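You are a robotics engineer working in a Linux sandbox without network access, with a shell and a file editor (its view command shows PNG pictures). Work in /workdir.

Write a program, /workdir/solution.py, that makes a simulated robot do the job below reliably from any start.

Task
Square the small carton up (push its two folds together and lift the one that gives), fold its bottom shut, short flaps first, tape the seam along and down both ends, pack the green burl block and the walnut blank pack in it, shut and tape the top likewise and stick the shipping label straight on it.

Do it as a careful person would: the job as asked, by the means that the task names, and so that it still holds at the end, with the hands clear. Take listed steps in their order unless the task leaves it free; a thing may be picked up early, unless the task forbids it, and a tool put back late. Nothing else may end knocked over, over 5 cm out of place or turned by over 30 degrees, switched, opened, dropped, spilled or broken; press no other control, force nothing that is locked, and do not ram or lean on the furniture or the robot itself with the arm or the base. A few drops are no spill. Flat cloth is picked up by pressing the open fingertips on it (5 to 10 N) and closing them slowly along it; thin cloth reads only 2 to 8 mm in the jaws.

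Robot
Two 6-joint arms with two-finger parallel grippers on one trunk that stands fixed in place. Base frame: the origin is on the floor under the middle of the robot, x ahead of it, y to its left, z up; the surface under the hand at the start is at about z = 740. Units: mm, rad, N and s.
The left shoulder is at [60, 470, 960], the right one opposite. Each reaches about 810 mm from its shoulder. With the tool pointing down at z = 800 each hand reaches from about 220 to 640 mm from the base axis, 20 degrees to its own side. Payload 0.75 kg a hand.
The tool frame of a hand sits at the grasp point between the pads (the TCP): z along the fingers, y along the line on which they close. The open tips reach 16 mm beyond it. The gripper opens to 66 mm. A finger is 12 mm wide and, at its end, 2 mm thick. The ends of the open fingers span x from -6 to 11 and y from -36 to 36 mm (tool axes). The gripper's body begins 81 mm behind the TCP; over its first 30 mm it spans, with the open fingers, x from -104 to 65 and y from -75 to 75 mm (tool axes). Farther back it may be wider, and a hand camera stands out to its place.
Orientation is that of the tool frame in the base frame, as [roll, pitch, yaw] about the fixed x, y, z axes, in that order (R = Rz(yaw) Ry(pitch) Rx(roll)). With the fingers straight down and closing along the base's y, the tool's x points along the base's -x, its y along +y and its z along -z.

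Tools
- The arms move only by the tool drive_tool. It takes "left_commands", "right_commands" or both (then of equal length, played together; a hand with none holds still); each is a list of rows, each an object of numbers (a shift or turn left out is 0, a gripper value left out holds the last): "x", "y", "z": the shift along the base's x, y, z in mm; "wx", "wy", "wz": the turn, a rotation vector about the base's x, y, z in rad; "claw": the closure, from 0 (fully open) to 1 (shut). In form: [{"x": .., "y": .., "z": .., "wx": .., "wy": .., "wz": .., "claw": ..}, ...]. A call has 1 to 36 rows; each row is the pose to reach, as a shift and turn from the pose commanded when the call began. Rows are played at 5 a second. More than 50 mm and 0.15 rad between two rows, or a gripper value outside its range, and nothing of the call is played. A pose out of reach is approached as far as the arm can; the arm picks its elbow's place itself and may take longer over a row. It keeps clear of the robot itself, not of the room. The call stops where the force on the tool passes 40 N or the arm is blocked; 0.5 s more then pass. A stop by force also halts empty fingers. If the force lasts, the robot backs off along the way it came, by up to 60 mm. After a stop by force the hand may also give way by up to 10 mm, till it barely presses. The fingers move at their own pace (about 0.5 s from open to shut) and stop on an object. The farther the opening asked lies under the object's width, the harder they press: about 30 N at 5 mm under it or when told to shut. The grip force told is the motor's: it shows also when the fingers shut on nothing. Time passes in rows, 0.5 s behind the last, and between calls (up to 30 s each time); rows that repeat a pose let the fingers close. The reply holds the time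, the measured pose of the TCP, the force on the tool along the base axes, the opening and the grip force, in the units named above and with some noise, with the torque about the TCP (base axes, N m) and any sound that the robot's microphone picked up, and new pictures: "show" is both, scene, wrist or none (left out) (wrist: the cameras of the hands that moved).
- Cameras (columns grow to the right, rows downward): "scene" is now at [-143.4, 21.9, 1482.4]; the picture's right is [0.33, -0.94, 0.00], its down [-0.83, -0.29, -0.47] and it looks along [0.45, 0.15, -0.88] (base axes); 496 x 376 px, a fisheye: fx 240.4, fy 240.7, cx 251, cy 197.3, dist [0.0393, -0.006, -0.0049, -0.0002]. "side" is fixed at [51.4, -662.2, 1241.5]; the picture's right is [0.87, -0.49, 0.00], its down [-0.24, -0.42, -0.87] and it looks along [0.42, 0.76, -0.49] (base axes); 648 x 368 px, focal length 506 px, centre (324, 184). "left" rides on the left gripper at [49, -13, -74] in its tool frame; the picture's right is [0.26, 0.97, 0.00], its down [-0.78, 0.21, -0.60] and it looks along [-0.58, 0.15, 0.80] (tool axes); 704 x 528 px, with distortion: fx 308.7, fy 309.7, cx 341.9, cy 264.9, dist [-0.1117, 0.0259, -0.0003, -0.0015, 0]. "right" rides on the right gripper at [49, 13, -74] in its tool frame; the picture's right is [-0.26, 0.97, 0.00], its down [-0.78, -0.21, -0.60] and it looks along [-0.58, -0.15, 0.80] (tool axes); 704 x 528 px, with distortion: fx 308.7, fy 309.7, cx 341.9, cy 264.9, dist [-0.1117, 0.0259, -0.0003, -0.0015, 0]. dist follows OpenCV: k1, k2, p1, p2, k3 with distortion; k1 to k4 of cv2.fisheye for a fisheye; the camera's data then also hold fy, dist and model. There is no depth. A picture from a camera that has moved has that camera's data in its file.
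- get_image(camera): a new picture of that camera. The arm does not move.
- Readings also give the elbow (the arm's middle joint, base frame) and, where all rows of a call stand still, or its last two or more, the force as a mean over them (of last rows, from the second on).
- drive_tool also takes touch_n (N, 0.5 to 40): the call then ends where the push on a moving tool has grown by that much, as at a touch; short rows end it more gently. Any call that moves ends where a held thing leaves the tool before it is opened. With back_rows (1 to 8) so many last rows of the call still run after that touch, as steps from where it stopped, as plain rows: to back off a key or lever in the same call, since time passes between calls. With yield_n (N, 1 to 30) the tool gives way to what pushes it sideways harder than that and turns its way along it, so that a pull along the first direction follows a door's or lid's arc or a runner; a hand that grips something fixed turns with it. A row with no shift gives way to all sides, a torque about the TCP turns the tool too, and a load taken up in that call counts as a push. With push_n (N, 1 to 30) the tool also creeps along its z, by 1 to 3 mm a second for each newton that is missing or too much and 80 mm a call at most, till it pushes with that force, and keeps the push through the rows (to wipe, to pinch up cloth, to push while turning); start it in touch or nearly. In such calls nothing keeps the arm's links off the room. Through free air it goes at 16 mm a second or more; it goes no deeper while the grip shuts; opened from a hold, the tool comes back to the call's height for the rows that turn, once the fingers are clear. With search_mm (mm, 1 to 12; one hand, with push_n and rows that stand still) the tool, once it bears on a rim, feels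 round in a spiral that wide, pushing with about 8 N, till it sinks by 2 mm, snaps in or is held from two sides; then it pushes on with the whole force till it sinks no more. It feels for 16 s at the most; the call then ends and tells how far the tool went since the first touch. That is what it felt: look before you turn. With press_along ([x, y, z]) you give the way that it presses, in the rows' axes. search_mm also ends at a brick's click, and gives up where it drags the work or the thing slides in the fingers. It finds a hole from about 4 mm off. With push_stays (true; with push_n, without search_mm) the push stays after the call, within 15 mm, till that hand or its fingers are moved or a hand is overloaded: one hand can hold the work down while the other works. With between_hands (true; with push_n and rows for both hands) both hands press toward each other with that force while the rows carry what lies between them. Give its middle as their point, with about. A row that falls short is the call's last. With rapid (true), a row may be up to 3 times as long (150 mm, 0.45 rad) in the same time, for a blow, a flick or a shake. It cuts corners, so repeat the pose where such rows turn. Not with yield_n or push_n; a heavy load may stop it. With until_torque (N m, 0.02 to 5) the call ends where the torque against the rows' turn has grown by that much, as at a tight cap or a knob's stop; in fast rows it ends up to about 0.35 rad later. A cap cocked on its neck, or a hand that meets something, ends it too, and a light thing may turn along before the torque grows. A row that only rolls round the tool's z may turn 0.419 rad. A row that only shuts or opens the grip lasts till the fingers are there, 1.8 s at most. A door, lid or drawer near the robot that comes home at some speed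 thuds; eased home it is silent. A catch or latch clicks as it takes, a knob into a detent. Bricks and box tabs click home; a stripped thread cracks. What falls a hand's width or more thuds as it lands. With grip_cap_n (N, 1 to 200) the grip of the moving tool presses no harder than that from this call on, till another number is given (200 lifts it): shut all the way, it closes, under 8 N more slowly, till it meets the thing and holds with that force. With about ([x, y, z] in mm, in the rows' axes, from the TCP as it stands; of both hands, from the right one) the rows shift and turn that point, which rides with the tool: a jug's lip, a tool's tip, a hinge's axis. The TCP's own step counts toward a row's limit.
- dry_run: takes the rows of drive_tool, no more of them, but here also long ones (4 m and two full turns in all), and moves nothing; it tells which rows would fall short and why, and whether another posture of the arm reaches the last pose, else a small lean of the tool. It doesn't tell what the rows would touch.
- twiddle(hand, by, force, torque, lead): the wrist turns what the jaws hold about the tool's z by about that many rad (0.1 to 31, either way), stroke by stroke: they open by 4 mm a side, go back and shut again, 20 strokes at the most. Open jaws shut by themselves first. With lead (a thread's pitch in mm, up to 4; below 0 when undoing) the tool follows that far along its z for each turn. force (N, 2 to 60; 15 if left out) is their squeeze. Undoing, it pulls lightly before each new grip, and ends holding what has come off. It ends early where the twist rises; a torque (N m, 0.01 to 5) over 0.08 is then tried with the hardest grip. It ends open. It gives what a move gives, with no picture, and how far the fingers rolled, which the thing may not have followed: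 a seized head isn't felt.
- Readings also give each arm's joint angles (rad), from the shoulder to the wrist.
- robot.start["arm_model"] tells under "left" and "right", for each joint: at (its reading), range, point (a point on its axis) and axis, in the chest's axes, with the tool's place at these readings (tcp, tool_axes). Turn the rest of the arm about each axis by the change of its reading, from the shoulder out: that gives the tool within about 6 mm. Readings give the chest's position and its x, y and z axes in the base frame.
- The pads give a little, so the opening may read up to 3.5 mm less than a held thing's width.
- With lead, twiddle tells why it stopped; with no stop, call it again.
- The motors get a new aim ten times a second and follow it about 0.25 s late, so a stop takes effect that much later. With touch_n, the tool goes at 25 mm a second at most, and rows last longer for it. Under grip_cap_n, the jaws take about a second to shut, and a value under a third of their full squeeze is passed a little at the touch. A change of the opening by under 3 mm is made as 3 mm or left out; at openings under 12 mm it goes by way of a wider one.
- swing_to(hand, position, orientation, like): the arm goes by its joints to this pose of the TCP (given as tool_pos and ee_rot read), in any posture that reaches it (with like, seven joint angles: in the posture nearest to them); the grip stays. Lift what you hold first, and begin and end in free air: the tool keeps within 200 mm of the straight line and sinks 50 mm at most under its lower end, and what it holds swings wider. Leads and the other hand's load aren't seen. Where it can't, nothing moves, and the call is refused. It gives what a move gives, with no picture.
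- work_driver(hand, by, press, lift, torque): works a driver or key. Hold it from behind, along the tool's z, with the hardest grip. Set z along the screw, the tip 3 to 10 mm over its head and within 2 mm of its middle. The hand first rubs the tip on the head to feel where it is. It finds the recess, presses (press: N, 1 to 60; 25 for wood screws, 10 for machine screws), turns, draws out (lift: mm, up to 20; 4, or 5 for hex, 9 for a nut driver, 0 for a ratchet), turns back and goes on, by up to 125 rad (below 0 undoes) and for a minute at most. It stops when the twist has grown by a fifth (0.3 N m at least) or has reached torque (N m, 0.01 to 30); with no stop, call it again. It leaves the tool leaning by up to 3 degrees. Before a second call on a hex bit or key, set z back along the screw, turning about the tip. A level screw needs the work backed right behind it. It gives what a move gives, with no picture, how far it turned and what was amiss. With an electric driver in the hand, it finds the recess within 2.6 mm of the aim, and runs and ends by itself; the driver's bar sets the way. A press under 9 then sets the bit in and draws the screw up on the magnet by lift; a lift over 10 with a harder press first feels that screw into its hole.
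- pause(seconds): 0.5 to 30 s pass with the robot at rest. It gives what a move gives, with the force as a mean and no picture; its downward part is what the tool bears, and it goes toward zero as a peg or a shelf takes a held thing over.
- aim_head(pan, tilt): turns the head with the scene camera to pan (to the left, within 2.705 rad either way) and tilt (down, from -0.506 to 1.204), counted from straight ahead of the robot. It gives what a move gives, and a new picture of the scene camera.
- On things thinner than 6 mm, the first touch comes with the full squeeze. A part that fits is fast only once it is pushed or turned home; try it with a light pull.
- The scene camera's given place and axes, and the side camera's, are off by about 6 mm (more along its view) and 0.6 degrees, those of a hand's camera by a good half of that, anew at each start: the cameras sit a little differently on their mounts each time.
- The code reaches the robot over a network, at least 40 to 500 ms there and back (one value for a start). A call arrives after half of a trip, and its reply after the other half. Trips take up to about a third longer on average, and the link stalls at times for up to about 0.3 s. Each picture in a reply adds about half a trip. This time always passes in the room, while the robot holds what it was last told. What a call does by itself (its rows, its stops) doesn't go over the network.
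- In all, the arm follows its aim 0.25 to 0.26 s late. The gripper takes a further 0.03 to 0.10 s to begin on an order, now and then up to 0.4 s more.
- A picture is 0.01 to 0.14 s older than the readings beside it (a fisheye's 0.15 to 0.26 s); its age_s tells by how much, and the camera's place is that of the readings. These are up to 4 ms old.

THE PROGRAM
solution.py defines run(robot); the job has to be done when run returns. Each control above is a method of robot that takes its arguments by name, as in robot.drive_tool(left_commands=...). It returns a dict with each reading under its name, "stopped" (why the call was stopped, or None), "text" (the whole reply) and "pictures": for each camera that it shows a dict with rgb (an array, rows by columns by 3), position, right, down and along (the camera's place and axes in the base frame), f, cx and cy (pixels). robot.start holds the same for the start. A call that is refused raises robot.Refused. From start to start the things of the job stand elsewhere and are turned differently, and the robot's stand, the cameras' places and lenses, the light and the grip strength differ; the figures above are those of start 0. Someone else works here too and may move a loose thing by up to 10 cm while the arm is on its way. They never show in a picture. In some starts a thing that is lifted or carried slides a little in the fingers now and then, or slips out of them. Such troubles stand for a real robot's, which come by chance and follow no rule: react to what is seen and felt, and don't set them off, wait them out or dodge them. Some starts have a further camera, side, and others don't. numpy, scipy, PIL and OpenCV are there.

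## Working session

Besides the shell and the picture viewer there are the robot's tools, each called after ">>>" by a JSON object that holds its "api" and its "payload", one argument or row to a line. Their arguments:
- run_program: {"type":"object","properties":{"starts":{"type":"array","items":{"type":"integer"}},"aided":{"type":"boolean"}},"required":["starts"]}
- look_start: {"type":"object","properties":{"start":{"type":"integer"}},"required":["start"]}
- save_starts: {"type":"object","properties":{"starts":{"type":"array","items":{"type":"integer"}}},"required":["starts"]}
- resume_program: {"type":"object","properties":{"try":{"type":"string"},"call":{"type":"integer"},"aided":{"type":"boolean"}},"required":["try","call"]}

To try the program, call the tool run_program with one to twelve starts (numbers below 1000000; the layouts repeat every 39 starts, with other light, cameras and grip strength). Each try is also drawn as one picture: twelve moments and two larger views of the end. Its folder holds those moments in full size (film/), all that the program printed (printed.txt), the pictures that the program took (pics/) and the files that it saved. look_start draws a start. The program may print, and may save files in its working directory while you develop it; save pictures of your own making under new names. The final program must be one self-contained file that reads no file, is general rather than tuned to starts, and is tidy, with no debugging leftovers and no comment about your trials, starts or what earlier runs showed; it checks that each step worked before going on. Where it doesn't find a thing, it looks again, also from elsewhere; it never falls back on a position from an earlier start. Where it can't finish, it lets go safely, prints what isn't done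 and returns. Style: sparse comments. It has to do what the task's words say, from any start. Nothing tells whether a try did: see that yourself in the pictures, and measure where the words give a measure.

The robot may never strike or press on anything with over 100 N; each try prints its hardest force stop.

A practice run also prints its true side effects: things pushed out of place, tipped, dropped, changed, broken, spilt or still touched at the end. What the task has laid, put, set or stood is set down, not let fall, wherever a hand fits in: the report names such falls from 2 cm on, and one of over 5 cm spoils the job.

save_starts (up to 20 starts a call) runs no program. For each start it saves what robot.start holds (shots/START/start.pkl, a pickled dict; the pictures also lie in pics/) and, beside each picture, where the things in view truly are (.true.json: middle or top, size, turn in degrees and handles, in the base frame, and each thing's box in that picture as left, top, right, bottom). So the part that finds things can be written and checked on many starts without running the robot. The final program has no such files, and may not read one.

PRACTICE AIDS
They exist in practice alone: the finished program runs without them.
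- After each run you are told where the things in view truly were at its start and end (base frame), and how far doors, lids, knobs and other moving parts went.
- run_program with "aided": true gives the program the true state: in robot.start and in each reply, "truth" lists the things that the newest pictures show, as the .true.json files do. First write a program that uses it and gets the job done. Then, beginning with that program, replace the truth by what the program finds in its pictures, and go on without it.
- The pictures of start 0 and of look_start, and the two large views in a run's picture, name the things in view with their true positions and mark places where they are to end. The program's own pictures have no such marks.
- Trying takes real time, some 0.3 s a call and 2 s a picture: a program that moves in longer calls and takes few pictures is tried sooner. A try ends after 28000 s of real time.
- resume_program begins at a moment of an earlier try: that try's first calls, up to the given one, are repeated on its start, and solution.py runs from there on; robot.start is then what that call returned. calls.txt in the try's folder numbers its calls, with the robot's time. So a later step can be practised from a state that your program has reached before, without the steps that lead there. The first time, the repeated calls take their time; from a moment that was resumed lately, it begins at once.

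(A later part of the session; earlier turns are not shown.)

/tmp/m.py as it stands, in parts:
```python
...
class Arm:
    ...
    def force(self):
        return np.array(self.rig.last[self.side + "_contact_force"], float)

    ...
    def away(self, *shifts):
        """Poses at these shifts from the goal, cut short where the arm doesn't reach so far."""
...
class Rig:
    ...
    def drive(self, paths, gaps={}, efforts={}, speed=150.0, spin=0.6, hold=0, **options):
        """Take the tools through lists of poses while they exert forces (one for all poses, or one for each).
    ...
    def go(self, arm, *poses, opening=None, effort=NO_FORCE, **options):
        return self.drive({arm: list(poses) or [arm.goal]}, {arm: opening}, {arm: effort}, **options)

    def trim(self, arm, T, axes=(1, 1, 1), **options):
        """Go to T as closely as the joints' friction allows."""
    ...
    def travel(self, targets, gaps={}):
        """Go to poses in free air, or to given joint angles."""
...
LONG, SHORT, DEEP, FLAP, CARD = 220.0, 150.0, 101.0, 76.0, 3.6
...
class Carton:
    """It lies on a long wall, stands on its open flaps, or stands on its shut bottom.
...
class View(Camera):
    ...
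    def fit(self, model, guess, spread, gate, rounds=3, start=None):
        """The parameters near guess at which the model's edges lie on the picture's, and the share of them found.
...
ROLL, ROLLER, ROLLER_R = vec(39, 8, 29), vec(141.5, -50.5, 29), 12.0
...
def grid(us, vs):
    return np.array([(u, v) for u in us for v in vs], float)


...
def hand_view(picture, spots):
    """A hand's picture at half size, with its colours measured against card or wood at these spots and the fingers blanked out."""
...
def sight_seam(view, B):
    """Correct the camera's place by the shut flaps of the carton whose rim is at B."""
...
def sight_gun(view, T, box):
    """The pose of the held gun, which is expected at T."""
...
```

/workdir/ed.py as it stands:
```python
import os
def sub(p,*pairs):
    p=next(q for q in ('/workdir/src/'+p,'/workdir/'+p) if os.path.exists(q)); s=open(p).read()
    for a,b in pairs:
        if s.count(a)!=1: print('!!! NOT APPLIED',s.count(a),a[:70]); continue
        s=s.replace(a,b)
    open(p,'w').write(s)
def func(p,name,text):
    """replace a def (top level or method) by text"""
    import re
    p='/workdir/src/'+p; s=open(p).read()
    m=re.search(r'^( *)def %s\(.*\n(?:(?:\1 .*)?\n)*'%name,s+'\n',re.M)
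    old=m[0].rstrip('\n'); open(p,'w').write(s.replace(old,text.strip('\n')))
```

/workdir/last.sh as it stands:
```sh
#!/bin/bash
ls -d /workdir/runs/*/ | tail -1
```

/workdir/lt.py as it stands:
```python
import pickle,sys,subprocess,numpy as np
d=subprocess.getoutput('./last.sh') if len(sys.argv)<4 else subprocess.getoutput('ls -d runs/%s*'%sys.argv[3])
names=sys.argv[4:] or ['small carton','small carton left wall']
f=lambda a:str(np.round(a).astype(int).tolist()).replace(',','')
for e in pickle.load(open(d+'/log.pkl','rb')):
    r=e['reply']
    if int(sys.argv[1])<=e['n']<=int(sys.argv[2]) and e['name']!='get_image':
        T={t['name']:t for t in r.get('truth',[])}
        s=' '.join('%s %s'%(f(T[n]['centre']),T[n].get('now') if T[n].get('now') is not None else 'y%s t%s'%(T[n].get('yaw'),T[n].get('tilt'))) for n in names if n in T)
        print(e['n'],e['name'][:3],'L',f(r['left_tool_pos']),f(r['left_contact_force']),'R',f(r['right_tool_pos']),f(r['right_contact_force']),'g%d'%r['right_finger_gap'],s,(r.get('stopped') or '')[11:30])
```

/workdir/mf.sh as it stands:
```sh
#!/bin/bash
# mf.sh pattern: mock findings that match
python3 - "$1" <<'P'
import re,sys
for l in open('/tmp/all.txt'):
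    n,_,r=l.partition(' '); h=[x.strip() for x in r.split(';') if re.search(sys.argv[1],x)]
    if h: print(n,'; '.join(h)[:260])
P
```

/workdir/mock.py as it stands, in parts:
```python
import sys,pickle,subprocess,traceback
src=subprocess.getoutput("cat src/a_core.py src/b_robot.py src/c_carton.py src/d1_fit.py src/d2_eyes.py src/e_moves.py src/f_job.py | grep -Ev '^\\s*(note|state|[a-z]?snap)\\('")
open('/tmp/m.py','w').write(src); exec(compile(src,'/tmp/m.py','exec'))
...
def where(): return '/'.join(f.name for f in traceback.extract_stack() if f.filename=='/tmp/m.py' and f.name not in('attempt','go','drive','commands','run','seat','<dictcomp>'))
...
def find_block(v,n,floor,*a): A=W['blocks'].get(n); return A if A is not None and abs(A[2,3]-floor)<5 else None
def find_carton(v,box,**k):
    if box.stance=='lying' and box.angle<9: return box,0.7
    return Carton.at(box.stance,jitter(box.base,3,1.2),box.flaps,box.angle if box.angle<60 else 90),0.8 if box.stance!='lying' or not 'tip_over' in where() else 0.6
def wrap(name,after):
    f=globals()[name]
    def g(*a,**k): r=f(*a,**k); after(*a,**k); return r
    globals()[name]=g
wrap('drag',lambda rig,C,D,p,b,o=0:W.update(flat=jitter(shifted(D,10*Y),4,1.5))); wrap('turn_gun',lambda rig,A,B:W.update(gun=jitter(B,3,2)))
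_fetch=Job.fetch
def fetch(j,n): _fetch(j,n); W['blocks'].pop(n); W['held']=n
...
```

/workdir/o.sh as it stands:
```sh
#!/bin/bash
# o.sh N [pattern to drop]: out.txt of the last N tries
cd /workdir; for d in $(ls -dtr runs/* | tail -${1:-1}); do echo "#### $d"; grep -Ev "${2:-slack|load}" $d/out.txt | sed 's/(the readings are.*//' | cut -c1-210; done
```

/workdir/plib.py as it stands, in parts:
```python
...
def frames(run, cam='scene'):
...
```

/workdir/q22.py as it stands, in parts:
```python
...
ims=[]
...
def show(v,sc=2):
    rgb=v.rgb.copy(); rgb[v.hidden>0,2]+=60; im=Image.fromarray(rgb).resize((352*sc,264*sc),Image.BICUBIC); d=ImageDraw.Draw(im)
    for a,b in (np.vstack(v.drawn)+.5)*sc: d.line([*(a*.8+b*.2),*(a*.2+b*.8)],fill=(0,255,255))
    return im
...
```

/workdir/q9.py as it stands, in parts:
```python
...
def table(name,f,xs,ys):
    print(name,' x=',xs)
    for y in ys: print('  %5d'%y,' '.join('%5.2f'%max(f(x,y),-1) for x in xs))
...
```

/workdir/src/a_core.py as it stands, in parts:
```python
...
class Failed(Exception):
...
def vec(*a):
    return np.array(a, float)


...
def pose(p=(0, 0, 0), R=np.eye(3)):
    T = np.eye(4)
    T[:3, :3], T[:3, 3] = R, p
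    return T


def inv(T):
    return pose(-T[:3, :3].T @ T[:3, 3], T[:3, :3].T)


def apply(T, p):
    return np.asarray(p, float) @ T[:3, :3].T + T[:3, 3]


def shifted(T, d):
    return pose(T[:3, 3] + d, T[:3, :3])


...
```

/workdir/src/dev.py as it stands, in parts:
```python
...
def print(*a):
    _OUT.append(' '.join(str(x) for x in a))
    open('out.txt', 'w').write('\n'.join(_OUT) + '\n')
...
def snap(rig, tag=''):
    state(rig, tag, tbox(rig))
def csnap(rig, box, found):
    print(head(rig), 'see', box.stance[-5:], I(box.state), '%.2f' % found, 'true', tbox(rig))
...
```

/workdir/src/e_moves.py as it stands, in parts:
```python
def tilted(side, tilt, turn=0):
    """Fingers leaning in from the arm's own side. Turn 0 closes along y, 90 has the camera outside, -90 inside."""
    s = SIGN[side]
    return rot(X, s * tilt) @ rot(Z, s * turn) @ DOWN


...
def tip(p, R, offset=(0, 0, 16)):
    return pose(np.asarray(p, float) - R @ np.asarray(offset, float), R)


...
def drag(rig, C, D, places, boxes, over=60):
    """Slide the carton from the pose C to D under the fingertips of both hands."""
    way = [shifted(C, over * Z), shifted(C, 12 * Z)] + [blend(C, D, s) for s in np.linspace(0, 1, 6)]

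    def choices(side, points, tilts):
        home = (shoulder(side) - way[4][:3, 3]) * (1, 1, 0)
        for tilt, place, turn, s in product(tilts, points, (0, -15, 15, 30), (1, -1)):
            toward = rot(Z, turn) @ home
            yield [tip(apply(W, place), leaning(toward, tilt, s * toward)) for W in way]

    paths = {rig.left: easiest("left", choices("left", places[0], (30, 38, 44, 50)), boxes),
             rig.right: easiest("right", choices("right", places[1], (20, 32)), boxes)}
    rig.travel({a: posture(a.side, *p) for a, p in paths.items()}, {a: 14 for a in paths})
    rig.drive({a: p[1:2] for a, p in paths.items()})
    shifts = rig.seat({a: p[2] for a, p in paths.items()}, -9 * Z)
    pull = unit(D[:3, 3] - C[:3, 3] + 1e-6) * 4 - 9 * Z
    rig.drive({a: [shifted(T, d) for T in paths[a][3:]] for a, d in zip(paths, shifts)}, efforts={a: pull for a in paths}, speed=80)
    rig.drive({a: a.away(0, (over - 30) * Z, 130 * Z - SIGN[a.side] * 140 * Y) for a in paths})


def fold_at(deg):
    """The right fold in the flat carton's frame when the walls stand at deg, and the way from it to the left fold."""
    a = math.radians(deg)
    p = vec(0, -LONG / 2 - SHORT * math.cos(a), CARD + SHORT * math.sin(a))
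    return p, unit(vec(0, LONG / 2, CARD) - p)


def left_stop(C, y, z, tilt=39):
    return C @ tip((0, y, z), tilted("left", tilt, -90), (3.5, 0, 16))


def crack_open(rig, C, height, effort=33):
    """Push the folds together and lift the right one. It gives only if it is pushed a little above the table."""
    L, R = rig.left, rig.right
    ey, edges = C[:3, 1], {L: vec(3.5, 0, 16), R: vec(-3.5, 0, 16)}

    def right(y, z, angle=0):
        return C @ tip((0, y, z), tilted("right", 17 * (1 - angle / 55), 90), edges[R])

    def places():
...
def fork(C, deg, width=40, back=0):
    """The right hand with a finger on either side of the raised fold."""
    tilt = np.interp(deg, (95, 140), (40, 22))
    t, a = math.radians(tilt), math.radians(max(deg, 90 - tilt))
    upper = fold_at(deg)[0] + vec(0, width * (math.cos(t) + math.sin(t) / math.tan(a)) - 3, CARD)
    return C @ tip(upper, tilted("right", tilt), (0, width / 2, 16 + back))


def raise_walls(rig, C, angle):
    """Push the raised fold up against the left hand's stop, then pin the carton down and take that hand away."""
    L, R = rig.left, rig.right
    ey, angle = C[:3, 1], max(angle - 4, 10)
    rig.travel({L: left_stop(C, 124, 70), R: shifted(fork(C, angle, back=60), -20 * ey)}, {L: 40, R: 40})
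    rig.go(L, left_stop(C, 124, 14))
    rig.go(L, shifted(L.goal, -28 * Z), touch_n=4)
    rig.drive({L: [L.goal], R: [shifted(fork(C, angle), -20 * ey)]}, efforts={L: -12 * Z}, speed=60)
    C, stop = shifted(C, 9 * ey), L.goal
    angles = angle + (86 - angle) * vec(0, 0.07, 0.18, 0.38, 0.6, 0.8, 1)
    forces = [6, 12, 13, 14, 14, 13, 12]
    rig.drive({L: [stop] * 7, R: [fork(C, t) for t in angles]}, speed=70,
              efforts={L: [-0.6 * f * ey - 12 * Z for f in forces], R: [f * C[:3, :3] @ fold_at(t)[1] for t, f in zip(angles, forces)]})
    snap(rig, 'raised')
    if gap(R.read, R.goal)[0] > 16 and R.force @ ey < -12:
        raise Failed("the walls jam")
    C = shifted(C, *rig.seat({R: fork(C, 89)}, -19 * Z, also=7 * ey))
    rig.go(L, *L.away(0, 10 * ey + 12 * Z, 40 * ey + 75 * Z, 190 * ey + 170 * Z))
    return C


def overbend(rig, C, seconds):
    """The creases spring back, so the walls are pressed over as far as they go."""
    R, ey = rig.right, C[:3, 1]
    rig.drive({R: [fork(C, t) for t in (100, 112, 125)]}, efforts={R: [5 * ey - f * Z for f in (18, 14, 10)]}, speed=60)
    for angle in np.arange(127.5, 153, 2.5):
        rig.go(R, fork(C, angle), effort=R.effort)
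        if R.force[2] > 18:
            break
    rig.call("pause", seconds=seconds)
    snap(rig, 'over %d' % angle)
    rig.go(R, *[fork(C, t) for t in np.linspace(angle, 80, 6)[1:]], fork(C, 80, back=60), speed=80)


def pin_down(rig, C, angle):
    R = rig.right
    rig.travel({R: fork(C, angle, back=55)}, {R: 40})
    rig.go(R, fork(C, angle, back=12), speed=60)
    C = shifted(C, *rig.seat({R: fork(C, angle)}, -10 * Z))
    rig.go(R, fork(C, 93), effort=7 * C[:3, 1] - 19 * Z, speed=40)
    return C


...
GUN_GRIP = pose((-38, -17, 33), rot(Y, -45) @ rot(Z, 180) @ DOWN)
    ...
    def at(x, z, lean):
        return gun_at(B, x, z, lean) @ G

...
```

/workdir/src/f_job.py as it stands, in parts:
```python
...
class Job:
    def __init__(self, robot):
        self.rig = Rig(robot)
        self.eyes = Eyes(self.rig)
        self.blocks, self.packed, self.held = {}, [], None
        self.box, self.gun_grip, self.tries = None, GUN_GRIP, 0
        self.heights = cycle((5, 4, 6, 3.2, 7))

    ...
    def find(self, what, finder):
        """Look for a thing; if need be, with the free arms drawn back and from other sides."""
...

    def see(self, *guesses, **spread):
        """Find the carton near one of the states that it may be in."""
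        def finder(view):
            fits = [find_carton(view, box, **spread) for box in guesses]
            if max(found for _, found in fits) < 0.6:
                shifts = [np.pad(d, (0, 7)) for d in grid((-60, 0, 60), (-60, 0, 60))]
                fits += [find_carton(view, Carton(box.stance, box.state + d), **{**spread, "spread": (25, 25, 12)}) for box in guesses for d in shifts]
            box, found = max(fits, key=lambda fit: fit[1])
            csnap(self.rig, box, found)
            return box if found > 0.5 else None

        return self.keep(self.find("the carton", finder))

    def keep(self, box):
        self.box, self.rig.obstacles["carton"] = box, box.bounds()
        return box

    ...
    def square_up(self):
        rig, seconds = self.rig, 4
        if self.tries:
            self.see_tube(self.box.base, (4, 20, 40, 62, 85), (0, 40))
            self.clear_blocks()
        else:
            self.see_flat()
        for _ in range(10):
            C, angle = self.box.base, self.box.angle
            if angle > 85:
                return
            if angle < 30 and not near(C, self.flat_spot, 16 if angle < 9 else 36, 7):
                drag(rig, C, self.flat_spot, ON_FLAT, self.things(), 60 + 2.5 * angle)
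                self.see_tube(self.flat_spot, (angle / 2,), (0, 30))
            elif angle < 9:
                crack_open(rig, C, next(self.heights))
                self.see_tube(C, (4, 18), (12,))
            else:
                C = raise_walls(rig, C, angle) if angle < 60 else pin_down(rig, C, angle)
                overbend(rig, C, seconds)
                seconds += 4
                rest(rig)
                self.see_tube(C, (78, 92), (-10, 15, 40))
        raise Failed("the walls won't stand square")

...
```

```bash
cd /workdir && python3 - <<'P'
from ed import sub, func
func('e_moves.py','left_stop','''
def left_stop(C, y, z, tilt=49, side=1):
    return C @ tip((0, y, z), tilted("left", tilt, 90 * side), (-3.5 * side, 0, 16))
''')
func('e_moves.py','crack_open','''
def crack_open(rig, C, height):
    """Push the folds together and lift the right one. It gives only if it is pushed a little above the table."""
    L, R = rig.left, rig.right
    ey, edges = C[:3, 1], {L: vec(3.5, 0, 16), R: vec(-3.5, 0, 16)}

    def left(y, z):
        return left_stop(C, y, z, 26, -1)

    def right(y, z, angle=0):
        return C @ tip((0, y, z), tilted("right", 17 * (1 - angle / 55), 90), edges[R])

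    def places():
        return [apply(inv(C), apply(a.read, edges[a])) for a in (L, R)]

    rig.travel({L: left(124, 70), R: right(-277, 70)}, {L: 13, R: 13})
    rig.drive({L: [left(124, 14)], R: [right(-277, 14)]})
    for a in (L, R):
        rig.go(a, shifted(a.goal, -28 * Z), touch_n=4)
    rig.drive({L: [L.goal], R: [R.goal]}, efforts={L: -12 * Z, R: -4 * Z})
    l, r = places()
    rig.trim(R, right(-274, r[2] + height), Z)
    rig.go(R, shifted(R.goal, 36 * ey), speed=30)
    (_, l[1], _), r = places()
    stop = left(*l[1:])
    angles, forces = (2, 5.5, 5.5, 8, 14, 22, 32, 42, 50), (14, 14, 33, 33, 28, 22, 20, 18, 18)
    arc = [right(*(r + fold_at(t)[0] - fold_at(2)[0])[1:], max(t - 6, 0)) for t in angles]
    rig.drive({L: [stop] * 9, R: arc}, speed=35,
              efforts={L: [-f * ey - 14 * Z for f in forces], R: [f * C[:3, :3] @ fold_at(t)[1] for t, f in zip(angles, forces)]})
    snap(rig, 'arc')
    rig.drive({L: [stop] * 3, R: arc[6:3:-1]}, speed=80, efforts={L: [-f * ey - 10 * Z for f in (10, 6, 3)], R: [f * ey for f in (10, 6, 0)]})
    rig.drive({L: [shifted(stop, 15 * ey + 10 * Z), left(150, 70)], R: [shifted(arc[4], -35 * ey), shifted(arc[4], 60 * Z - 55 * ey)]})
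''')
func('e_moves.py','raise_walls','''
def raise_walls(rig, C, angle):
    """Push the raised fold up against the left hand's stop, then pin the carton down and take that hand away."""
    L, R = rig.left, rig.right
    ey, angle = C[:3, 1], max(angle - 4, 10)
    rig.travel({L: left_stop(C, 140, 70), R: shifted(fork(C, angle, back=60), -20 * ey)}, {L: 40, R: 40})
    rig.go(L, left_stop(C, 126, 18))
    rig.go(L, shifted(L.goal, -28 * Z), touch_n=4)
    rig.drive({L: [L.goal], R: [shifted(fork(C, angle, back=angle / 10), -20 * ey)]}, efforts={L: -12 * Z}, speed=60)
    C, stop = shifted(C, 10 * ey + 5 * Z), L.goal
    angles = angle + (97 - angle) * vec(0, 0.07, 0.18, 0.38, 0.6, 0.8, 1)
    forces = [6, 12, 13, 14, 14, 13, 12]
    rig.drive({L: [stop] * 7, R: [fork(C, t) for t in angles]}, speed=70,
              efforts={L: [-0.6 * f * ey - 12 * Z for f in forces], R: [f * C[:3, :3] @ fold_at(t)[1] for t, f in zip(angles, forces)]})
    snap(rig, 'raised')
    for _ in range(7):
        rig.go(R, fork(C, 99), effort=4 * ey - 20 * Z, speed=50)
        if R.force[2] > 22:
            break
        C = shifted(C, -2.5 * Z)
    snap(rig, 'pinned')
    rig.go(L, *L.away(0, 10 * ey + 12 * Z, 40 * ey + 75 * Z, 190 * ey + 170 * Z))
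    snap(rig, 'alone')
    if R.force[2] < 8:
        raise Failed("the carton slid away")
    return C
''')
func('e_moves.py','pin_down','')
sub('e_moves.py',('''    rig.drive({R: [fork(C, t) for t in (100, 112, 125)]}, efforts={R: [5 * ey - f * Z for f in (18, 14, 10)]}, speed=60)''',
'''    rig.drive({R: [fork(C, t) for t in (107, 116, 125)]}, efforts={R: [4 * ey - f * Z for f in (18, 14, 10)]}, speed=60)'''),
('speed=80)\n\n\n\n\n\ndef tumble_paths','speed=80)\n\n\ndef tumble_paths'))
sub('f_job.py',('C = raise_walls(rig, C, angle) if angle < 60 else pin_down(rig, C, angle)','C = raise_walls(rig, C, angle)'),
('cycle((5, 4, 6, 3.2, 7))','cycle((5.7, 4.8, 6.8, 4, 8))'))
func('f_job.py','see','''
    def see(self, *guesses, **spread):
        """Find the carton near one of the states that it may be in, or else farther off."""
        def finder(view):
            fits = [find_carton(view, box, **spread) for box in guesses]
            for d in sorted(grid((-50, 0, 50), range(-150, 151, 50)), key=np.linalg.norm):
                if max(found for _, found in fits) < 0.64:
                    fits += [find_carton(view, Carton(box.stance, box.state + np.pad(d, (0, 7))), **{**spread, "spread": (25, 25, 14)}) for box in guesses]
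            box, found = max(fits, key=lambda fit: fit[1])
            csnap(self.rig, box, found)
            return box if found > (0.66 if box.stance == "lying" else 0.57) else None

        return self.keep(self.find("the carton", finder))
''')
sub('mock.py',("return box,0.7","return box,0.8"),
("def find_carton(v,box,**k):\n","def find_carton(v,box,**k):\n    if 'see_tube' in where(): return Carton.at('lying',W['flat'],angle=W.get('angle',2)),0.8\n"),
("_fetch=Job.fetch","wrap('crack_open',lambda *a:W.update(angle=18,flat=shifted(W['flat'],14*Y))); wrap('overbend',lambda *a:W.update(angle=90,flat=shifted(W['flat'],18*Y)))\n_fetch=Job.fetch"))
P
./mockall.sh > /tmp/all.txt; ./mf.sh 'FAIL|Error|crack|raise|drag|overb'; ./mk.sh 1 11 074 2
```

```text
22 platform left drag -0; tongue left raise_walls -1
27 FAIL the left hand can't reach [ 237. -135. 1028.] in shut_bottom/shut/fold_short_flaps/approach
30 P platform left drag -8
35 P feeder left drag/travel -0; feeder left drag -23; tongue left drag 2; platform left drag -7; tongue left raise_walls 3
```

>>> {"api": "resume_program", "payload": {
  "try": "074_start3",
  "call": 36,
  "aided": true
}}

```text
start 3: the program ran to its end; ended at 812 s after 377 calls; force stops 1, the hardest at 40 N; side effects: none; picture: runs/079_start3/film.png
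truly, at the start (base frame, mm): small carton middle [395.0, -135.0, 742.0], turned -90.0 degrees; green burl block middle [372.0, 79.0, 757.0], turned 9.0 degrees; small carton inside top [350.0, -135.0, 818.0], turned -90.0 degrees; walnut blank pack middle [317.0, 241.0, 751.0], turned 10.0 degrees; shipping label middle [505.0, 140.0, 815.0], turned -90.0 degrees; small carton left bottom flap middle [310.0, -100.0, 748.0], turned to 0.0 degrees (shut 90.0, open 0.0); small carton front bottom flap middle [306.0, -135.0, 742.0], turned to 0.0 degrees (shut 90.0, open 0.0); small carton left wall middle [395.0, -100.0, 748.0], turned to 2.0 degrees (shut 90.0, open 0.0); small carton back bottom flap middle [306.0, -285.0, 751.0], turned to 0.0 degrees (shut 90.0, open 0.0); small carton left top flap middle [480.0, -100.0, 748.0], turned to 0.0 degrees (shut 90.0, open 0.0); small carton back wall middle [395.0, -285.0, 751.0], turned to 178.0 degrees (shut 90.0, open 0.0); small carton front top flap middle [484.0, -135.0, 742.0], turned to 0.0 degrees (shut 90.0, open 0.0); maple pen blank middle [347.0, 315.0, 785.0], turned -90.0 degrees; small carton right bottom flap middle [310.0, -320.0, 744.0], turned to -0.0 degrees (shut 90.0, open 0.0); label feeder middle [531.0, 140.0, 777.0], turned -90.0 degrees; small carton back top flap middle [484.0, -285.0, 751.0], turned to 0.0 degrees (shut 90.0, open 0.0)
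truly, at the end (base frame, mm): small carton middle [324.0, -225.0, 866.0], turned -27.0 degrees; green burl block middle [315.0, 236.0, 779.0], turned -169.0 degrees; small carton inside top [358.0, -157.0, 911.0], turned -27.0 degrees; walnut blank pack middle [317.0, 241.0, 751.0], turned 10.0 degrees; shipping label middle [505.0, 140.0, 815.0], turned -90.0 degrees; small carton front bottom flap middle [341.0, -191.0, 917.0], turned to 90.4 degrees (shut 90.0, open 0.0); maple pen blank middle [347.0, 405.0, 785.0], turned -90.0 degrees; red tape gun middle [329.0, -309.0, 789.0], turned -172.0 degrees; maple pen blank middle [347.0, 360.0, 785.0], turned -90.0 degrees; maple pen blank middle [347.0, 315.0, 785.0], turned -90.0 degrees; small carton right bottom flap middle [425.0, -190.0, 911.0], turned to 93.0 degrees (shut 90.0, open 0.0); black dial gauge middle [347.0, 550.0, 787.0], turned -90.0 degrees; inlet valve middle [342.0, 492.0, 774.0], turned -90.0 degrees; blue sealing ring middle [281.0, 331.0, 767.0], turned -90.0 degrees; fittings board middle [315.0, 440.0, 755.0], turned -90.0 degrees; small carton left bottom flap middle [293.0, -124.0, 912.0], turned to 91.2 degrees (shut 90.0, open 0.0)
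truly, parts that move: small carton left bottom flap turns from 90 (shut) to 0 (open) degrees: 0 at the start, 0 to 149.2 on the way, 91.2 at the end; small carton front bottom flap turns from 90 (shut) to 0 (open) degrees: 0 at the start, -2.9 to 90.7 on the way, 90.4 at the end; small carton left wall turns from 90 (shut) to 0 (open) degrees: 2 at the start, 2 to 135 on the way, 89.4 at the end; small carton back bottom flap turns from 90 (shut) to 0 (open) degrees: 0 at the start, -3.5 to 90.7 on the way, 90.4 at the end; small carton left top flap turns from 90 (shut) to 0 (open) degrees: 0 at the start, -2.7 to 2.8 on the way, -1.4 at the end; small carton back wall turns from 90 (shut) to 0 (open) degrees: 178 at the start, 45 to 178 on the way, 90.6 at the end; small carton front top flap turns from 90 (shut) to 0 (open) degrees: 0 at the start, -14.6 to 10.2 on the way, 1.6 at the end; small carton right bottom flap turns from 90 (shut) to 0 (open) degrees: -0 at the start, -0 to 153.5 on the way, 93 at the end
```

```bash
cd /workdir && ./o.sh 1
```

```text
#### runs/079_start3
== 2 square the carton up: call 36 t=65
[37 t65] see lying [397 -136 0 2 0 0 0 0 0] 1.00 true ?
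[44 t80] see lying [363 -135 -2 1 0 1 -1 -2 0] 0.80 true lying [360 -134 -2 2 0 0 0 0 0]
[45 t80] see lying [361 -134 -2 2 0 0 0 0 0] 1.00 true lying [360 -134 -2 2 0 0 0 0 0]
[57 t109] arc | L e[-8 0 0] F[3 6 7] g13 | R e[0 12 4] F[-1 -5 1] g14 lying [359 -118 0 55 0 0 0 0 0]
[60 t113] see lying [362 -117 0 17 0 0 -1 -2 0] 0.79 true lying [359 -117 0 17 0 0 0 0 0]
[68 t136] raised | L e[-3 0 0] F[2 6 4] g40 | R e[0 11 6] F[-2 -4 10] g41 lying [357 -98 0 99 0 0 0 0 0]
[69 t137] pinned | L e[-3 0 0] F[1 6 5] g40 | R e[0 7 5] F[-4 -5 24] g42 lying [357 -98 0 99 0 0 0 0 0]
[70 t140] alone | L e[3 -1 10] F[2 -1 0] g40 | R e[0 9 5] F[-1 2 21] g42 lying [357 -99 0 100 0 0 0 0 0]
[77 t151] over 137 | L e[2 -1 10] F[2 0 0] g40 | R e[2 3 8] F[-6 -9 19] g40 lying [366 -101 -1 135 0 0 3 0 0]
[81 t162] see lying [365 -112 -1 88 0 0 1 -2 1] 0.84 true ?
== 3 stand it on end: call 81 t=162
[85 t175] squeezed | L e[12 5 0] F[0 21 2] g50 | R e[8 -5 4] F[-3 -20 5] g51 
[86 t180] turned | L e[16 9 -3] F[0 17 0] g51 | R e[8 2 12] F[-2 -15 10] g50 TILTED [387 -127 889] z[38 1 -93] ang106
[89 t184] see flaps [368 -132 -100 81 0 3 1 -4 -2] 0.72 true flaps [370 -129 -100 81 0 0 0 0 0]
== 4 fold the bottom shut: call 89 t=184
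[92 t197] flap | L e[0 0 -8] F[1 -1 -1] g50 | R e[3 1 0] F[0 -1 1] g2 
[94 t200] see flaps [361 -157 -17 96 0 7 5 -6 19] 0.68 true flaps [385 -162 -17 96 4 4 0 0 0]
[96 t203] see flaps [358 -148 -22 95 0 3 4 -4 25] 0.65 true flaps [384 -160 -23 96 4 3 0 0 0]
[98 t206] see flaps [380 -166 -24 92 0 4 -8 -6 22] 0.72 true flaps [386 -165 -24 96 3 3 0 0 0]
[101 t209] see flaps [385 -168 -25 94 1 1 -4 -2 2] 0.80 true flaps [386 -167 -25 96 0 1 0 0 0]
  FAILED: the left hand can't reach [ 273. -122. 1029.]
[107 t223] see flaps [385 -167 -25 95 0 1 -2 -2 2] 0.78 true flaps [386 -167 -25 96 0 1 0 0 0]
[110 t232] flap | L e[-1 0 3] F[0 0 1] g50 | R e[4 2 2] F[0 0 1] g2 
[112 t234] see flaps [374 -166 -18 88 0 9 -8 -3 9] 0.74 true flaps [370 -160 -18 106 0 4 0 0 0]
[114 t237] see flaps [375 -154 -22 93 0 5 -3 -1 -4] 0.72 true flaps [360 -147 -22 107 1 2 0 0 0]
[116 t240] see flaps [364 -154 -23 94 0 5 -11 1 -6] 0.71 true flaps [347 -146 -22 107 0 3 0 0 0]
[119 t243] see flaps [364 -154 -23 94 0 3 -12 1 -7] 0.73 true flaps [347 -146 -23 107 0 1 0 0 0]
[123 t272] short140 | L e[21 6 4] F[14 -10 10] g34 | R e[10 7 34] F[-7 2 31] g36 flaps [302 -107 -19 86 -1 -1 12 -4 66]
[126 t281] see flaps [313 -111 -21 93 0 -4 83 -1 73] 0.69 true flaps [313 -114 -21 92 0 -1 12 -1 37]
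  FAILED: the short flaps sprang back
[132 t294] see flaps [313 -112 -22 92 0 -4 10 -2 36] 0.76 true ?
[135 t303] flap | L e[-1 -2 2] F[2 -1 1] g40 | R e[1 2 2] F[-1 -1 3] g2 
[137 t306] see flaps [360 -152 -17 93 0 -2 8 -3 39] 0.83 true flaps [359 -153 -17 95 1 -1 12 -1 37]
[139 t308] see flaps [365 -153 -23 95 0 -3 -9 -1 37] 0.84 true flaps [364 -154 -22 95 0 -1 12 -1 37]
[142 t312] see flaps [365 -152 -23 95 0 -4 -12 -1 38] 0.87 true flaps [364 -155 -23 95 0 -1 12 -1 37]
[146 t345] short140 | L e[5 1 2] F[8 -4 5] g35 | R e[4 20 39] F[-13 2 30] g33 flaps [350 -135 -18 94 6 -2 154 -2 149]
[149 t354] see flaps [359 -165 -26 90 0 -5 116 -1 109] 0.66 true flaps [338 -158 -27 90 -1 -1 93 -1 91]
[154 t362] long90 | L e[4 2 0] F[-5 8 21] g28 | R e[9 -5 0] F[2 -4 12] g29 flaps [348 -156 -29 92 -1 90 93 90 91]
[155 t362] see flaps [345 -161 -33 89 0 91 90 89 90] 0.79 true flaps [348 -156 -28 92 -1 90 93 90 91]
[163 t378] see flaps [343 -155 -30 89 0 91 90 89 90] 0.74 true flaps [343 -155 -31 90 -1 91 96 91 96]
== 5 tape the bottom: call 163 t=378
  the tape gun isn't in the hand
  the tape gun isn't in the hand
  the tape gun isn't in the hand
  [185] STOPPED stopped in row 1 (right hand): the force on the tool passed its limit 
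  stopped in row 1 (right hand): the force on the tool passed its limit at 40 N 
  FAILED: stopped in row 1 (right hand): the force on the tool passed its limit at 40 N 
[195 t450] see flaps [336 -158 -31 90 0 50 92 52 90] 0.80 true flaps [336 -159 -31 90 -1 54 93 54 90]
[200 t462] long90 | L e[-6 -2 0] F[-5 4 19] g28 | R e[4 -2 0] F[0 -1 10] g29 flaps [335 -159 -30 91 -1 90 93 90 92]
[201 t462] see flaps [332 -163 -34 88 0 90 90 89 90] 0.74 true flaps [335 -159 -30 91 -1 90 93 90 92]
[209 t478] see flaps [332 -161 -30 90 0 90 90 89 90] 0.76 true flaps [334 -161 -30 91 -1 90 93 90 95]
  the tape gun isn't in the hand
[232 t531] hover: flaps [333 -163 -30 91 -1 90 94 90 95] | roller [120 -7 5] lean 4 roll -6 | grip [-62 -12 48] phi 39 pry -5 g22 e[2 0 -6] F[1 0 -5] M[-2 9 2]
   sight [111 -10 23]
[243 t541] pressed: flaps [333 -163 -30 91 -1 90 94 90 95] | roller [125 2 -75] lean 5 roll -0 | grip [-65 -5 47] phi 38 pry -8 g22 e[3 0 -2] F[6 0 -4] M[-5 -76 -4]
   sight [115 -5 -34]
[247 t546] edge: flaps [333 -163 -30 91 -1 90 94 90 95] | roller [118 3 4] lean 6 roll 0 | grip [-66 -10 47] phi 38 pry -7 g22 e[0 1 -9] F[2 0 -5] M[2 -15 -5]
   sight [107 0 12]
[256 t554] on top: flaps [333 -163 -30 91 -1 90 94 90 95] | roller [125 0 -33] lean 1 roll 1 | grip [-65 -8 47] phi 39 pry -7 g22 e[9 -4 -8] F[4 0 -3] M[-15 -52 -5]
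   sight None
[265 t563] half: flaps [330 -165 -31 91 -1 90 94 90 94] | roller [132 -22 -44] lean -24 roll -7 | grip [-60 -2 52] phi 26 pry -29 g32 e[23 -5 2] F[9 3 4] M[20 -142 5]
  [266] heard: snap
  [272] STOPPED stopped in row 1 (right hand): the held thing left the tool; the comma
  FAILED: the right hand lost what it held
[281 t596] see flaps [309 -152 -36 90 0 97 72 91 77] 0.64 true flaps [310 -154 -35 90 -1 90 93 90 91]
[288 t608] see flaps [362 -152 -27 88 0 90 90 91 90] 0.75 true flaps [365 -152 -27 90 -1 90 93 90 91]
[296 t622] see flaps [359 -157 -28 88 0 90 90 91 90] 0.74 true flaps [362 -157 -27 90 -1 90 93 90 93]
  the tape gun not seen at once
  the tape gun can't be seen
  the tape gun not seen at once
  the tape gun can't be seen
  the tape gun not seen at once
  the tape gun can't be seen
  the tape gun not seen at once
  the tape gun can't be seen
  FAILED: the tape gun can't be seen
[330 t674] see flaps [360 -154 -27 89 0 102 91 97 80] 0.69 true flaps [361 -156 -28 90 -2 90 93 90 91]
[338 t690] see flaps [357 -158 -27 87 0 102 92 97 80] 0.64 true flaps [360 -159 -27 90 -1 90 93 90 92]
  the tape gun not seen at once
  the tape gun can't be seen
  the tape gun not seen at once
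  the tape gun can't be seen
  the tape gun not seen at once
  the tape gun can't be seen
  the tape gun not seen at once
  the tape gun can't be seen
  FAILED: the tape gun can't be seen
[372 t744] see flaps [359 -155 -27 89 0 101 97 96 89] 0.69 true flaps [361 -157 -28 90 -2 90 93 90 91]
[380 t760] see flaps [356 -159 -28 89 0 101 97 96 89] 0.72 true flaps [359 -160 -27 91 -1 90 93 90 92]
  the tape gun not seen at once
  the tape gun can't be seen
  the tape gun not seen at once
  the tape gun can't be seen
  the tape gun not seen at once
  the tape gun can't be seen
  the tape gun not seen at once
  the tape gun can't be seen
  FAILED: the tape gun can't be seen
EXC Failed("the tape gun can't be seen") [('attempt', 1546), ('tape', 1810), ('fetch_gun', 1857), ('fetch_gun', 1844), ('find', 1581)]
```

```bash
cd /workdir && python3 lt.py 164 232 079 'red tape gun' | cut -d' ' -f1,2,10- | grep -v '^\(19[0-9]\|20[0-9]\) '; cat plib.py q8.py
```

```text
165 dri R [470 -523 855] [-3 -1 0] g55 [459 -567 769] y-117.0 t0 
166 dri R [475 -526 788] [-2 -1 18] g55 [459 -567 769] y-117.0 t0 
167 dri R [474 -525 780] [-3 -2 7] g0 [459 -567 769] y-117.0 t0 
168 dri R [468 -524 838] [0 0 -2] g56 [441 -561 769] y-106.0 t0 
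169 dri R [272 -420 1095] [1 1 2] g56 [441 -561 769] y-106.0 t0 
171 dri R [445 -517 854] [-4 0 0] g56 [441 -561 769] y-106.0 t0 
172 dri R [451 -523 789] [-2 1 19] g56 [441 -561 769] y-106.0 t0 
173 dri R [449 -520 778] [-1 0 5] g0 [441 -561 769] y-106.0 t0 
174 dri R [440 -521 840] [0 0 -2] g56 [426 -560 769] y-93.0 t0 
175 dri R [273 -420 1094] [2 0 2] g56 [426 -560 769] y-93.0 t0 
177 dri R [420 -516 856] [0 0 1] g56 [426 -560 769] y-93.0 t0 
178 dri R [429 -519 789] [-1 0 23] g56 [426 -560 769] y-93.0 t0 
179 dri R [428 -518 786] [-1 0 17] g0 [439 -558 769] y-100.0 t0 
180 dri R [417 -516 842] [0 1 -2] g56 [412 -560 769] y-94.0 t0 
181 dri R [273 -422 1093] [1 -1 -2] g56 [412 -560 769] y-94.0 t0 
183 dri R [405 -517 856] [1 0 1] g56 [412 -560 769] y-94.0 t0 
184 dri R [414 -519 790] [-2 -1 25] g56 [412 -560 769] y-94.0 t0 
185 dri R [411 -517 783] [0 0 -2] g35 [406 -561 769] y-91.0 t0 row 1 (right hand):
186 dri R [408 -518 853] [-1 0 -2] g56 [401 -562 769] y-88.0 t0 
187 dri R [268 -422 1094] [0 0 -1] g56 [401 -562 769] y-88.0 t0 
188 swi R [270 -420 1092] [0 0 2] g56 [401 -562 769] y-88.0 t0 
189 dri R [270 -420 1092] [1 0 1] g56 [401 -562 769] y-88.0 t0 
211 dri R [388 -523 854] [0 0 2] g56 [401 -562 769] y-88.0 t0 
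212 dri R [402 -523 790] [-1 0 28] g56 [401 -562 769] y-88.0 t0 
213 dri R [397 -520 776] [2 1 7] g0 [402 -562 769] y-88.0 t0 
214 dri R [386 -522 840] [1 -1 -1] g55 [390 -564 769] y-73.0 t0 
215 dri R [269 -421 1090] [0 0 -1] g55 [390 -564 769] y-73.0 t0 
218 dri R [365 -528 854] [1 -1 0] g60 [390 -564 769] y-73.0 t0 
219 dri R [364 -528 774] [0 0 1] g60 [390 -564 769] y-73.0 t0 
220 dri R [364 -530 772] [0 -1 4] g23 [394 -564 769] y-72.0 t0 
221 dri R [460 -528 773] [-2 0 -1] g21 [456 -573 770] y-118.0 t1 
222 dri R [462 -528 772] [-2 0 0] g49 [456 -572 769] y-118.0 t0 
223 dri R [458 -525 848] [0 1 -1] g49 [456 -572 769] y-118.0 t0 
224 dri R [270 -420 1091] [1 0 2] g49 [456 -572 769] y-118.0 t0 
226 dri R [462 -529 853] [-2 0 1] g55 [456 -572 769] y-118.0 t0 
227 dri R [464 -529 774] [-3 0 0] g55 [456 -573 769] y-118.0 t0 
228 dri R [465 -530 772] [-1 0 2] g21 [478 -580 769] y-109.0 t1 
229 dri R [447 -564 924] [4 -1 -4] g21 [452 -587 873] y-111.0 t53 
230 dri R [435 -592 1097] [0 0 -6] g21 [446 -586 1034] y-119.0 t82 
231 dri R [483 -253 1126] [1 0 -5] g21 [494 -246 1061] y-155.0 t83 
from lib import *
import time
for f in ('b_robot','c_carton','d1_fit','d2_eyes','e_moves'): exec(open('/workdir/src/%s.py'%f).read())
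class Fake:
    def __init__(s,st): s.start=st
def shot(s):
    st=pickle.load(open(f'shots/{s}/start.pkl','rb')); return Eyes(Rig(Fake(st))),st['pictures']['scene'],{t['name']:t for t in json.load(open(f'shots/{s}/pics/000_scene.true.json'))['things']}
def draw(view,edges,p,half=60,sc=5,solids=None):
    u,v=view.project(np.array(p,float)).astype(int); rgb=view.rgb.copy(); rgb[view.hidden>0]//=2; rgb[view.hidden>0,2]+=60
    im=Image.fromarray(rgb).crop((u-half,v-half,u+half,v+half)).resize((int(2*half*sc),)*2,Image.BICUBIC); d=ImageDraw.Draw(im)
    if solids is not None: edges=edges[~screened(view.T[:3,3],edges.mean(1),solids)]
    for a,b in (view.project(edges)-(u-half,v-half)+.5)*sc: d.line([*(a*.8+b*.2),*(a*.2+b*.8)],fill=(0,255,255))
    return im

NAMES = ['front', 'left', 'back', 'right']
def truth_carton(seen, mem):
    get = lambda n, d=0: mem['small carton ' + n]['now'] if 'small carton ' + n in mem else d
    ang = next((seen['small carton %s wall' % n]['now'] if n != 'back' else 180 - seen['small carton back wall']['now'] for n in NAMES[1:] if 'small carton %s wall' % n in seen), get('left wall', 90))
    up, lo = [get(n + ' top flap') for n in NAMES], [get(n + ' bottom flap') for n in NAMES]
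    names = ['small carton'] + ['small carton %s wall' % n for n in NAMES[1:]] + ['small carton %s %s flap' % (n, e) for e in ('top', 'bottom') for n in NAMES]
    pairs = [(P[0][:3, 3], seen[n]['centre']) for n, P in zip(names, panels(ang, up, lo)) if n in seen]
    if len(pairs) < 4: return None
    A, B = (np.array(a, float) for a in zip(*pairs))
    Rm = Rotation.align_vectors(B - B.mean(0), A - A.mean(0))[0].as_matrix()
    F = pose(B.mean(0) - Rm @ A.mean(0), Rm)
    if F[2, 1] > 0.99:
        C = F @ pose((-75 * math.cos(math.radians(ang)) * -1, 0, 0), LYING.T)
        return Carton('lying', (*C[:2, 3], heading(C), ang, 0, *up))
    if F[2, 2] < -0.99:
        C = F @ pose(R=rot(Y, 180)); return Carton('on flaps', (*F[:2, 3], heading(C), 180 - ang, F[2, 3] - 866.5, lo[0], lo[3], lo[2], lo[1]))
    if F[2, 2] > 0.99: return Carton('on bottom', (*F[:2, 3], heading(F), ang, F[2, 3] - 794.1, *up))
def frames(run, cam='scene'):
    run = sorted(glob.glob('/workdir/runs/%s*/' % run), key=len)[0]
    log = pickle.load(open(run + 'log.pkl', 'rb')); files = sorted(glob.glob(run + 'pics/*_%s.png' % cam), key=lambda f: int(f.split('/')[-1].split('_')[0]))
    ents = []; last = None; mem = {}
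    for e in log:
        r = e['reply']
        if 'left_tool_pos' in r: last = r
        seen = {t['name']: t for t in r.get('truth', [])}; mem = {**mem, **seen}
        if cam in e['pics']: ents.append((e, last, seen, mem))
    for f, (e, last, seen, mem) in zip(files[-len(ents):], ents):
        if last: yield f, e, last, seen, mem
from plib import *
eyes,pic,T=shot(32); print(eyes.calibrate(pic), eyes.mount[:3,3], np.degrees(rotvec(eyes.mount[:3,:3])))
rng=np.random.default_rng(1); ims=[]
for run in sys.argv[1:]:
  for f,e,last,seen,mem in frames(run):
    tb=truth_carton(seen,mem)
    if tb is None: continue
    eyes.rig.last=last; v=eyes.view(load(f))
    g=Carton(tb.stance,tb.state+rng.uniform(-1,1,9)*(15,15,6,4,0,12,12,12,12)); t=time.time()
    b,q=find_carton(v,g); err=b.state-tb.state
    print(run,f[-13:-10],tb.stance[-5:],tb.state.round().astype(int),'err',err.round().astype(int),'%.2f %.1fs'%(q,time.time()-t))
    if np.abs(err[:3]).max()>4.5 and len(ims)<8: ed,w,so=b.edges(); ims.append(draw(v,ed[w>0],b.frame[:3,3]+30*Z,60,3.6,so))
if ims: stack(ims,'v/a.png',4)
```

```bash
cd /workdir && cat q22.py lib.py; ls runs/079_start3/pics | grep -v scene | grep png | head -20
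```

```text
from plib import *
import plib
ims=[]
_fit=View.fit
def fit(v,model,*a,**k):
    x,f=_fit(v,model,*a,**k); print('   fit',x.round(1),'%.2f'%f); e,w,s=model(x); e=e[~screened(v.T[:3,3],e.mean(1),s)]; v.drawn=getattr(v,'drawn',[])+[v.project(e)]; return x,f
View.fit=fit
def show(v,sc=2):
    rgb=v.rgb.copy(); rgb[v.hidden>0,2]+=60; im=Image.fromarray(rgb).resize((352*sc,264*sc),Image.BICUBIC); d=ImageDraw.Draw(im)
    for a,b in (np.vstack(v.drawn)+.5)*sc: d.line([*(a*.8+b*.2),*(a*.2+b*.8)],fill=(0,255,255))
    return im
if __name__=='__main__':
  for (f,e,last,seen,mem) in list(frames('073_start1/'[:-1]+'/'*0,'left'))[-2:]:
    p={**e['pics']['left'],'rgb':np.array(Image.open(f).convert('RGB'))}
    box=Carton('on flaps',(346,-162,-31,87,0,91,90,90,89)); B=box.rim
    v=hand_view(p,apply(B,np.column_stack([grid(range(-90,100,15),range(-60,61,15)),np.zeros(117)])))
    t=time.time(); print(sight_seam(v,B))
    Rr=pose(last['right_tool_pos'],Rotation.from_euler('xyz',last['right_ee_rot']).as_matrix())
    W=inv(B)@sight_gun(v,Rr@inv(GUN_GRIP),box); print(apply(W,ROLLER)-CARD*Z,math.degrees(math.asin(W[1,0])),time.time()-t)
    ims.append(show(v))
  Image.fromarray(np.hstack(ims)).save('v/a.png')
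import json, pickle, glob, sys
exec(open('/workdir/src/a_core.py').read())
from scipy.optimize import least_squares
from PIL import Image, ImageDraw
np.set_printoptions(precision=1, suppress=True, linewidth=200)
def load(png):
    d = json.load(open(png[:-4] + '.json'))
    d = d.get('camera', d) if isinstance(d.get('camera'), dict) else d
    d['rgb'] = np.array(Image.open(png).convert('RGB'))
    return d
def ortho(cam, T, u0, u1, v0, v1, s=2.0, grid=20):
    us, vs = np.arange(u0, u1, 1 / s), np.arange(v1, v0, -1 / s)
    U, V = np.meshgrid(us, vs)
    px = cam.project(apply(T, np.stack([U, V, 0 * U], -1))).astype(np.float32)
    im = Image.fromarray(cv2.remap(cam.rgb, px[..., 0], px[..., 1], cv2.INTER_CUBIC))
    d = ImageDraw.Draw(im)
    if grid:
        for u in range(int(math.ceil(u0 / grid)) * grid, int(u1), grid):
            for v in range(int(math.ceil(v0 / grid)) * grid, int(v1), grid):
                x, y = (u - u0) * s, (v1 - v) * s
                d.line([x - 2, y, x + 2, y], fill=(0, 255, 255)); d.line([x, y - 2, x, y + 2], fill=(0, 255, 255))
            d.text(((u - u0) * s - 8, 0), str(u), fill=(255, 255, 0))
        for v in range(int(math.ceil(v0 / grid)) * grid, int(v1), grid): d.text((0, (v1 - v) * s - 5), str(v), fill=(255, 255, 0))
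    return im
def stack(ims, out, cols=1):
    W, H = max(i.width for i in ims), max(i.height for i in ims)
    M = Image.new('RGB', (W * cols, H * ((len(ims) + cols - 1) // cols)))
    for k, i in enumerate(ims): M.paste(i, (k % cols * W, k // cols * H))
    M.save(out)
def corners(t):
    s=np.array(t['size'])/2
    return apply(pose(t['centre'],rot(Z,t['yaw'])),[s*(a,b,c) for a in (1,-1) for b in (1,-1) for c in (1,-1)])
def pnp(cam,things,prior=(10,0.05)):
    H,W=cam.rgb.shape[:2]
    use=[t for t in things if 'box' in t and len(t.get('size',[]))==3 and t.get('tilt',0)<3 and any(k in t['name'] for k in ('block','pack','label','flap','maple')) and t['size'][2]<80]
    if len(use)<3: return None
    P=np.array([corners(t) for t in use]); Bx=np.array([t['box'] for t in use],float)
    ok=(Bx>[2,2,2,2])&(Bx<[W-3,H-3,W-3,H-3])
    ok&=ok.all(1,keepdims=True)
    if ok.sum()<12: return None
    def T(x): return cam.T@pose(x[:3],from_rotvec(x[3:]))
    def res(x):
        p=cam.pixels(apply(inv(T(x)),P)); return (np.hstack([p.min(1),p.max(1)])-Bx)[ok]
    x=np.zeros(6)
    for sc in (10,3,0.7): x=least_squares(lambda x:np.r_[res(x),x[:3]/prior[0]*.3,x[3:]/prior[1]*.3],x,loss='cauchy',f_scale=sc,x_scale=[1,1,1,.003,.003,.003]).x
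    return T(x),res(x)
265_left.png
277_left.png
280_left.png
290_left.png
```

```bash
cd /workdir && cat > q23.py <<'P'
from q22 import *
for (f,e,last,seen,mem) in list(frames('079_start3','left'))[:3]:
    p={**e['pics']['left'],'rgb':np.array(Image.open(f).convert('RGB'))}
    box=Carton('on flaps',(332,-161,-30,90,0,90,90,89,90)); B=box.rim
    v=hand_view(p,apply(B,np.column_stack([grid(range(-90,100,15),range(-60,61,15)),np.zeros(117)])))
    print(sight_seam(v,B))
    Rr=pose(last['right_tool_pos'],Rotation.from_euler('xyz',last['right_ee_rot']).as_matrix())
    W=inv(B)@sight_gun(v,Rr@inv(GUN_GRIP),box); print(apply(W,ROLLER)-CARD*Z,apply(inv(B)@Rr@inv(GUN_GRIP),ROLLER)-CARD*Z)
    ims.append(show(v))
Image.fromarray(np.hstack(ims[::2])).save('v/a.png')
P
python3 q23.py
```

```text
   fit [-1.6  8.5 -7.   1.   1.5  3.3  1.7] 0.85
True
   fit [12.1 -0.9  9.   0.8 -6.5  0.2] 0.64
[110.6  -9.6  22.2] [112.7  -0.5  34.1]
   fit [-1.8  8.6 -7.   1.   1.6  3.3  1.7] 0.86
True
   fit [21.6 -0.3 10.7  0.4 -6.4 -0. ] 0.70
[107.5  -3.8 -30.3] [112.9   4.6  -8.4]
   fit [-1.7  8.5 -7.   1.   1.6  3.2  1.7] 0.86
True
   fit [18.1 -1.5 11.3 -0.2 -7.6  0.3] 0.58
[104.1  -0.4  21.4] [108.4   8.6  40.3]
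```

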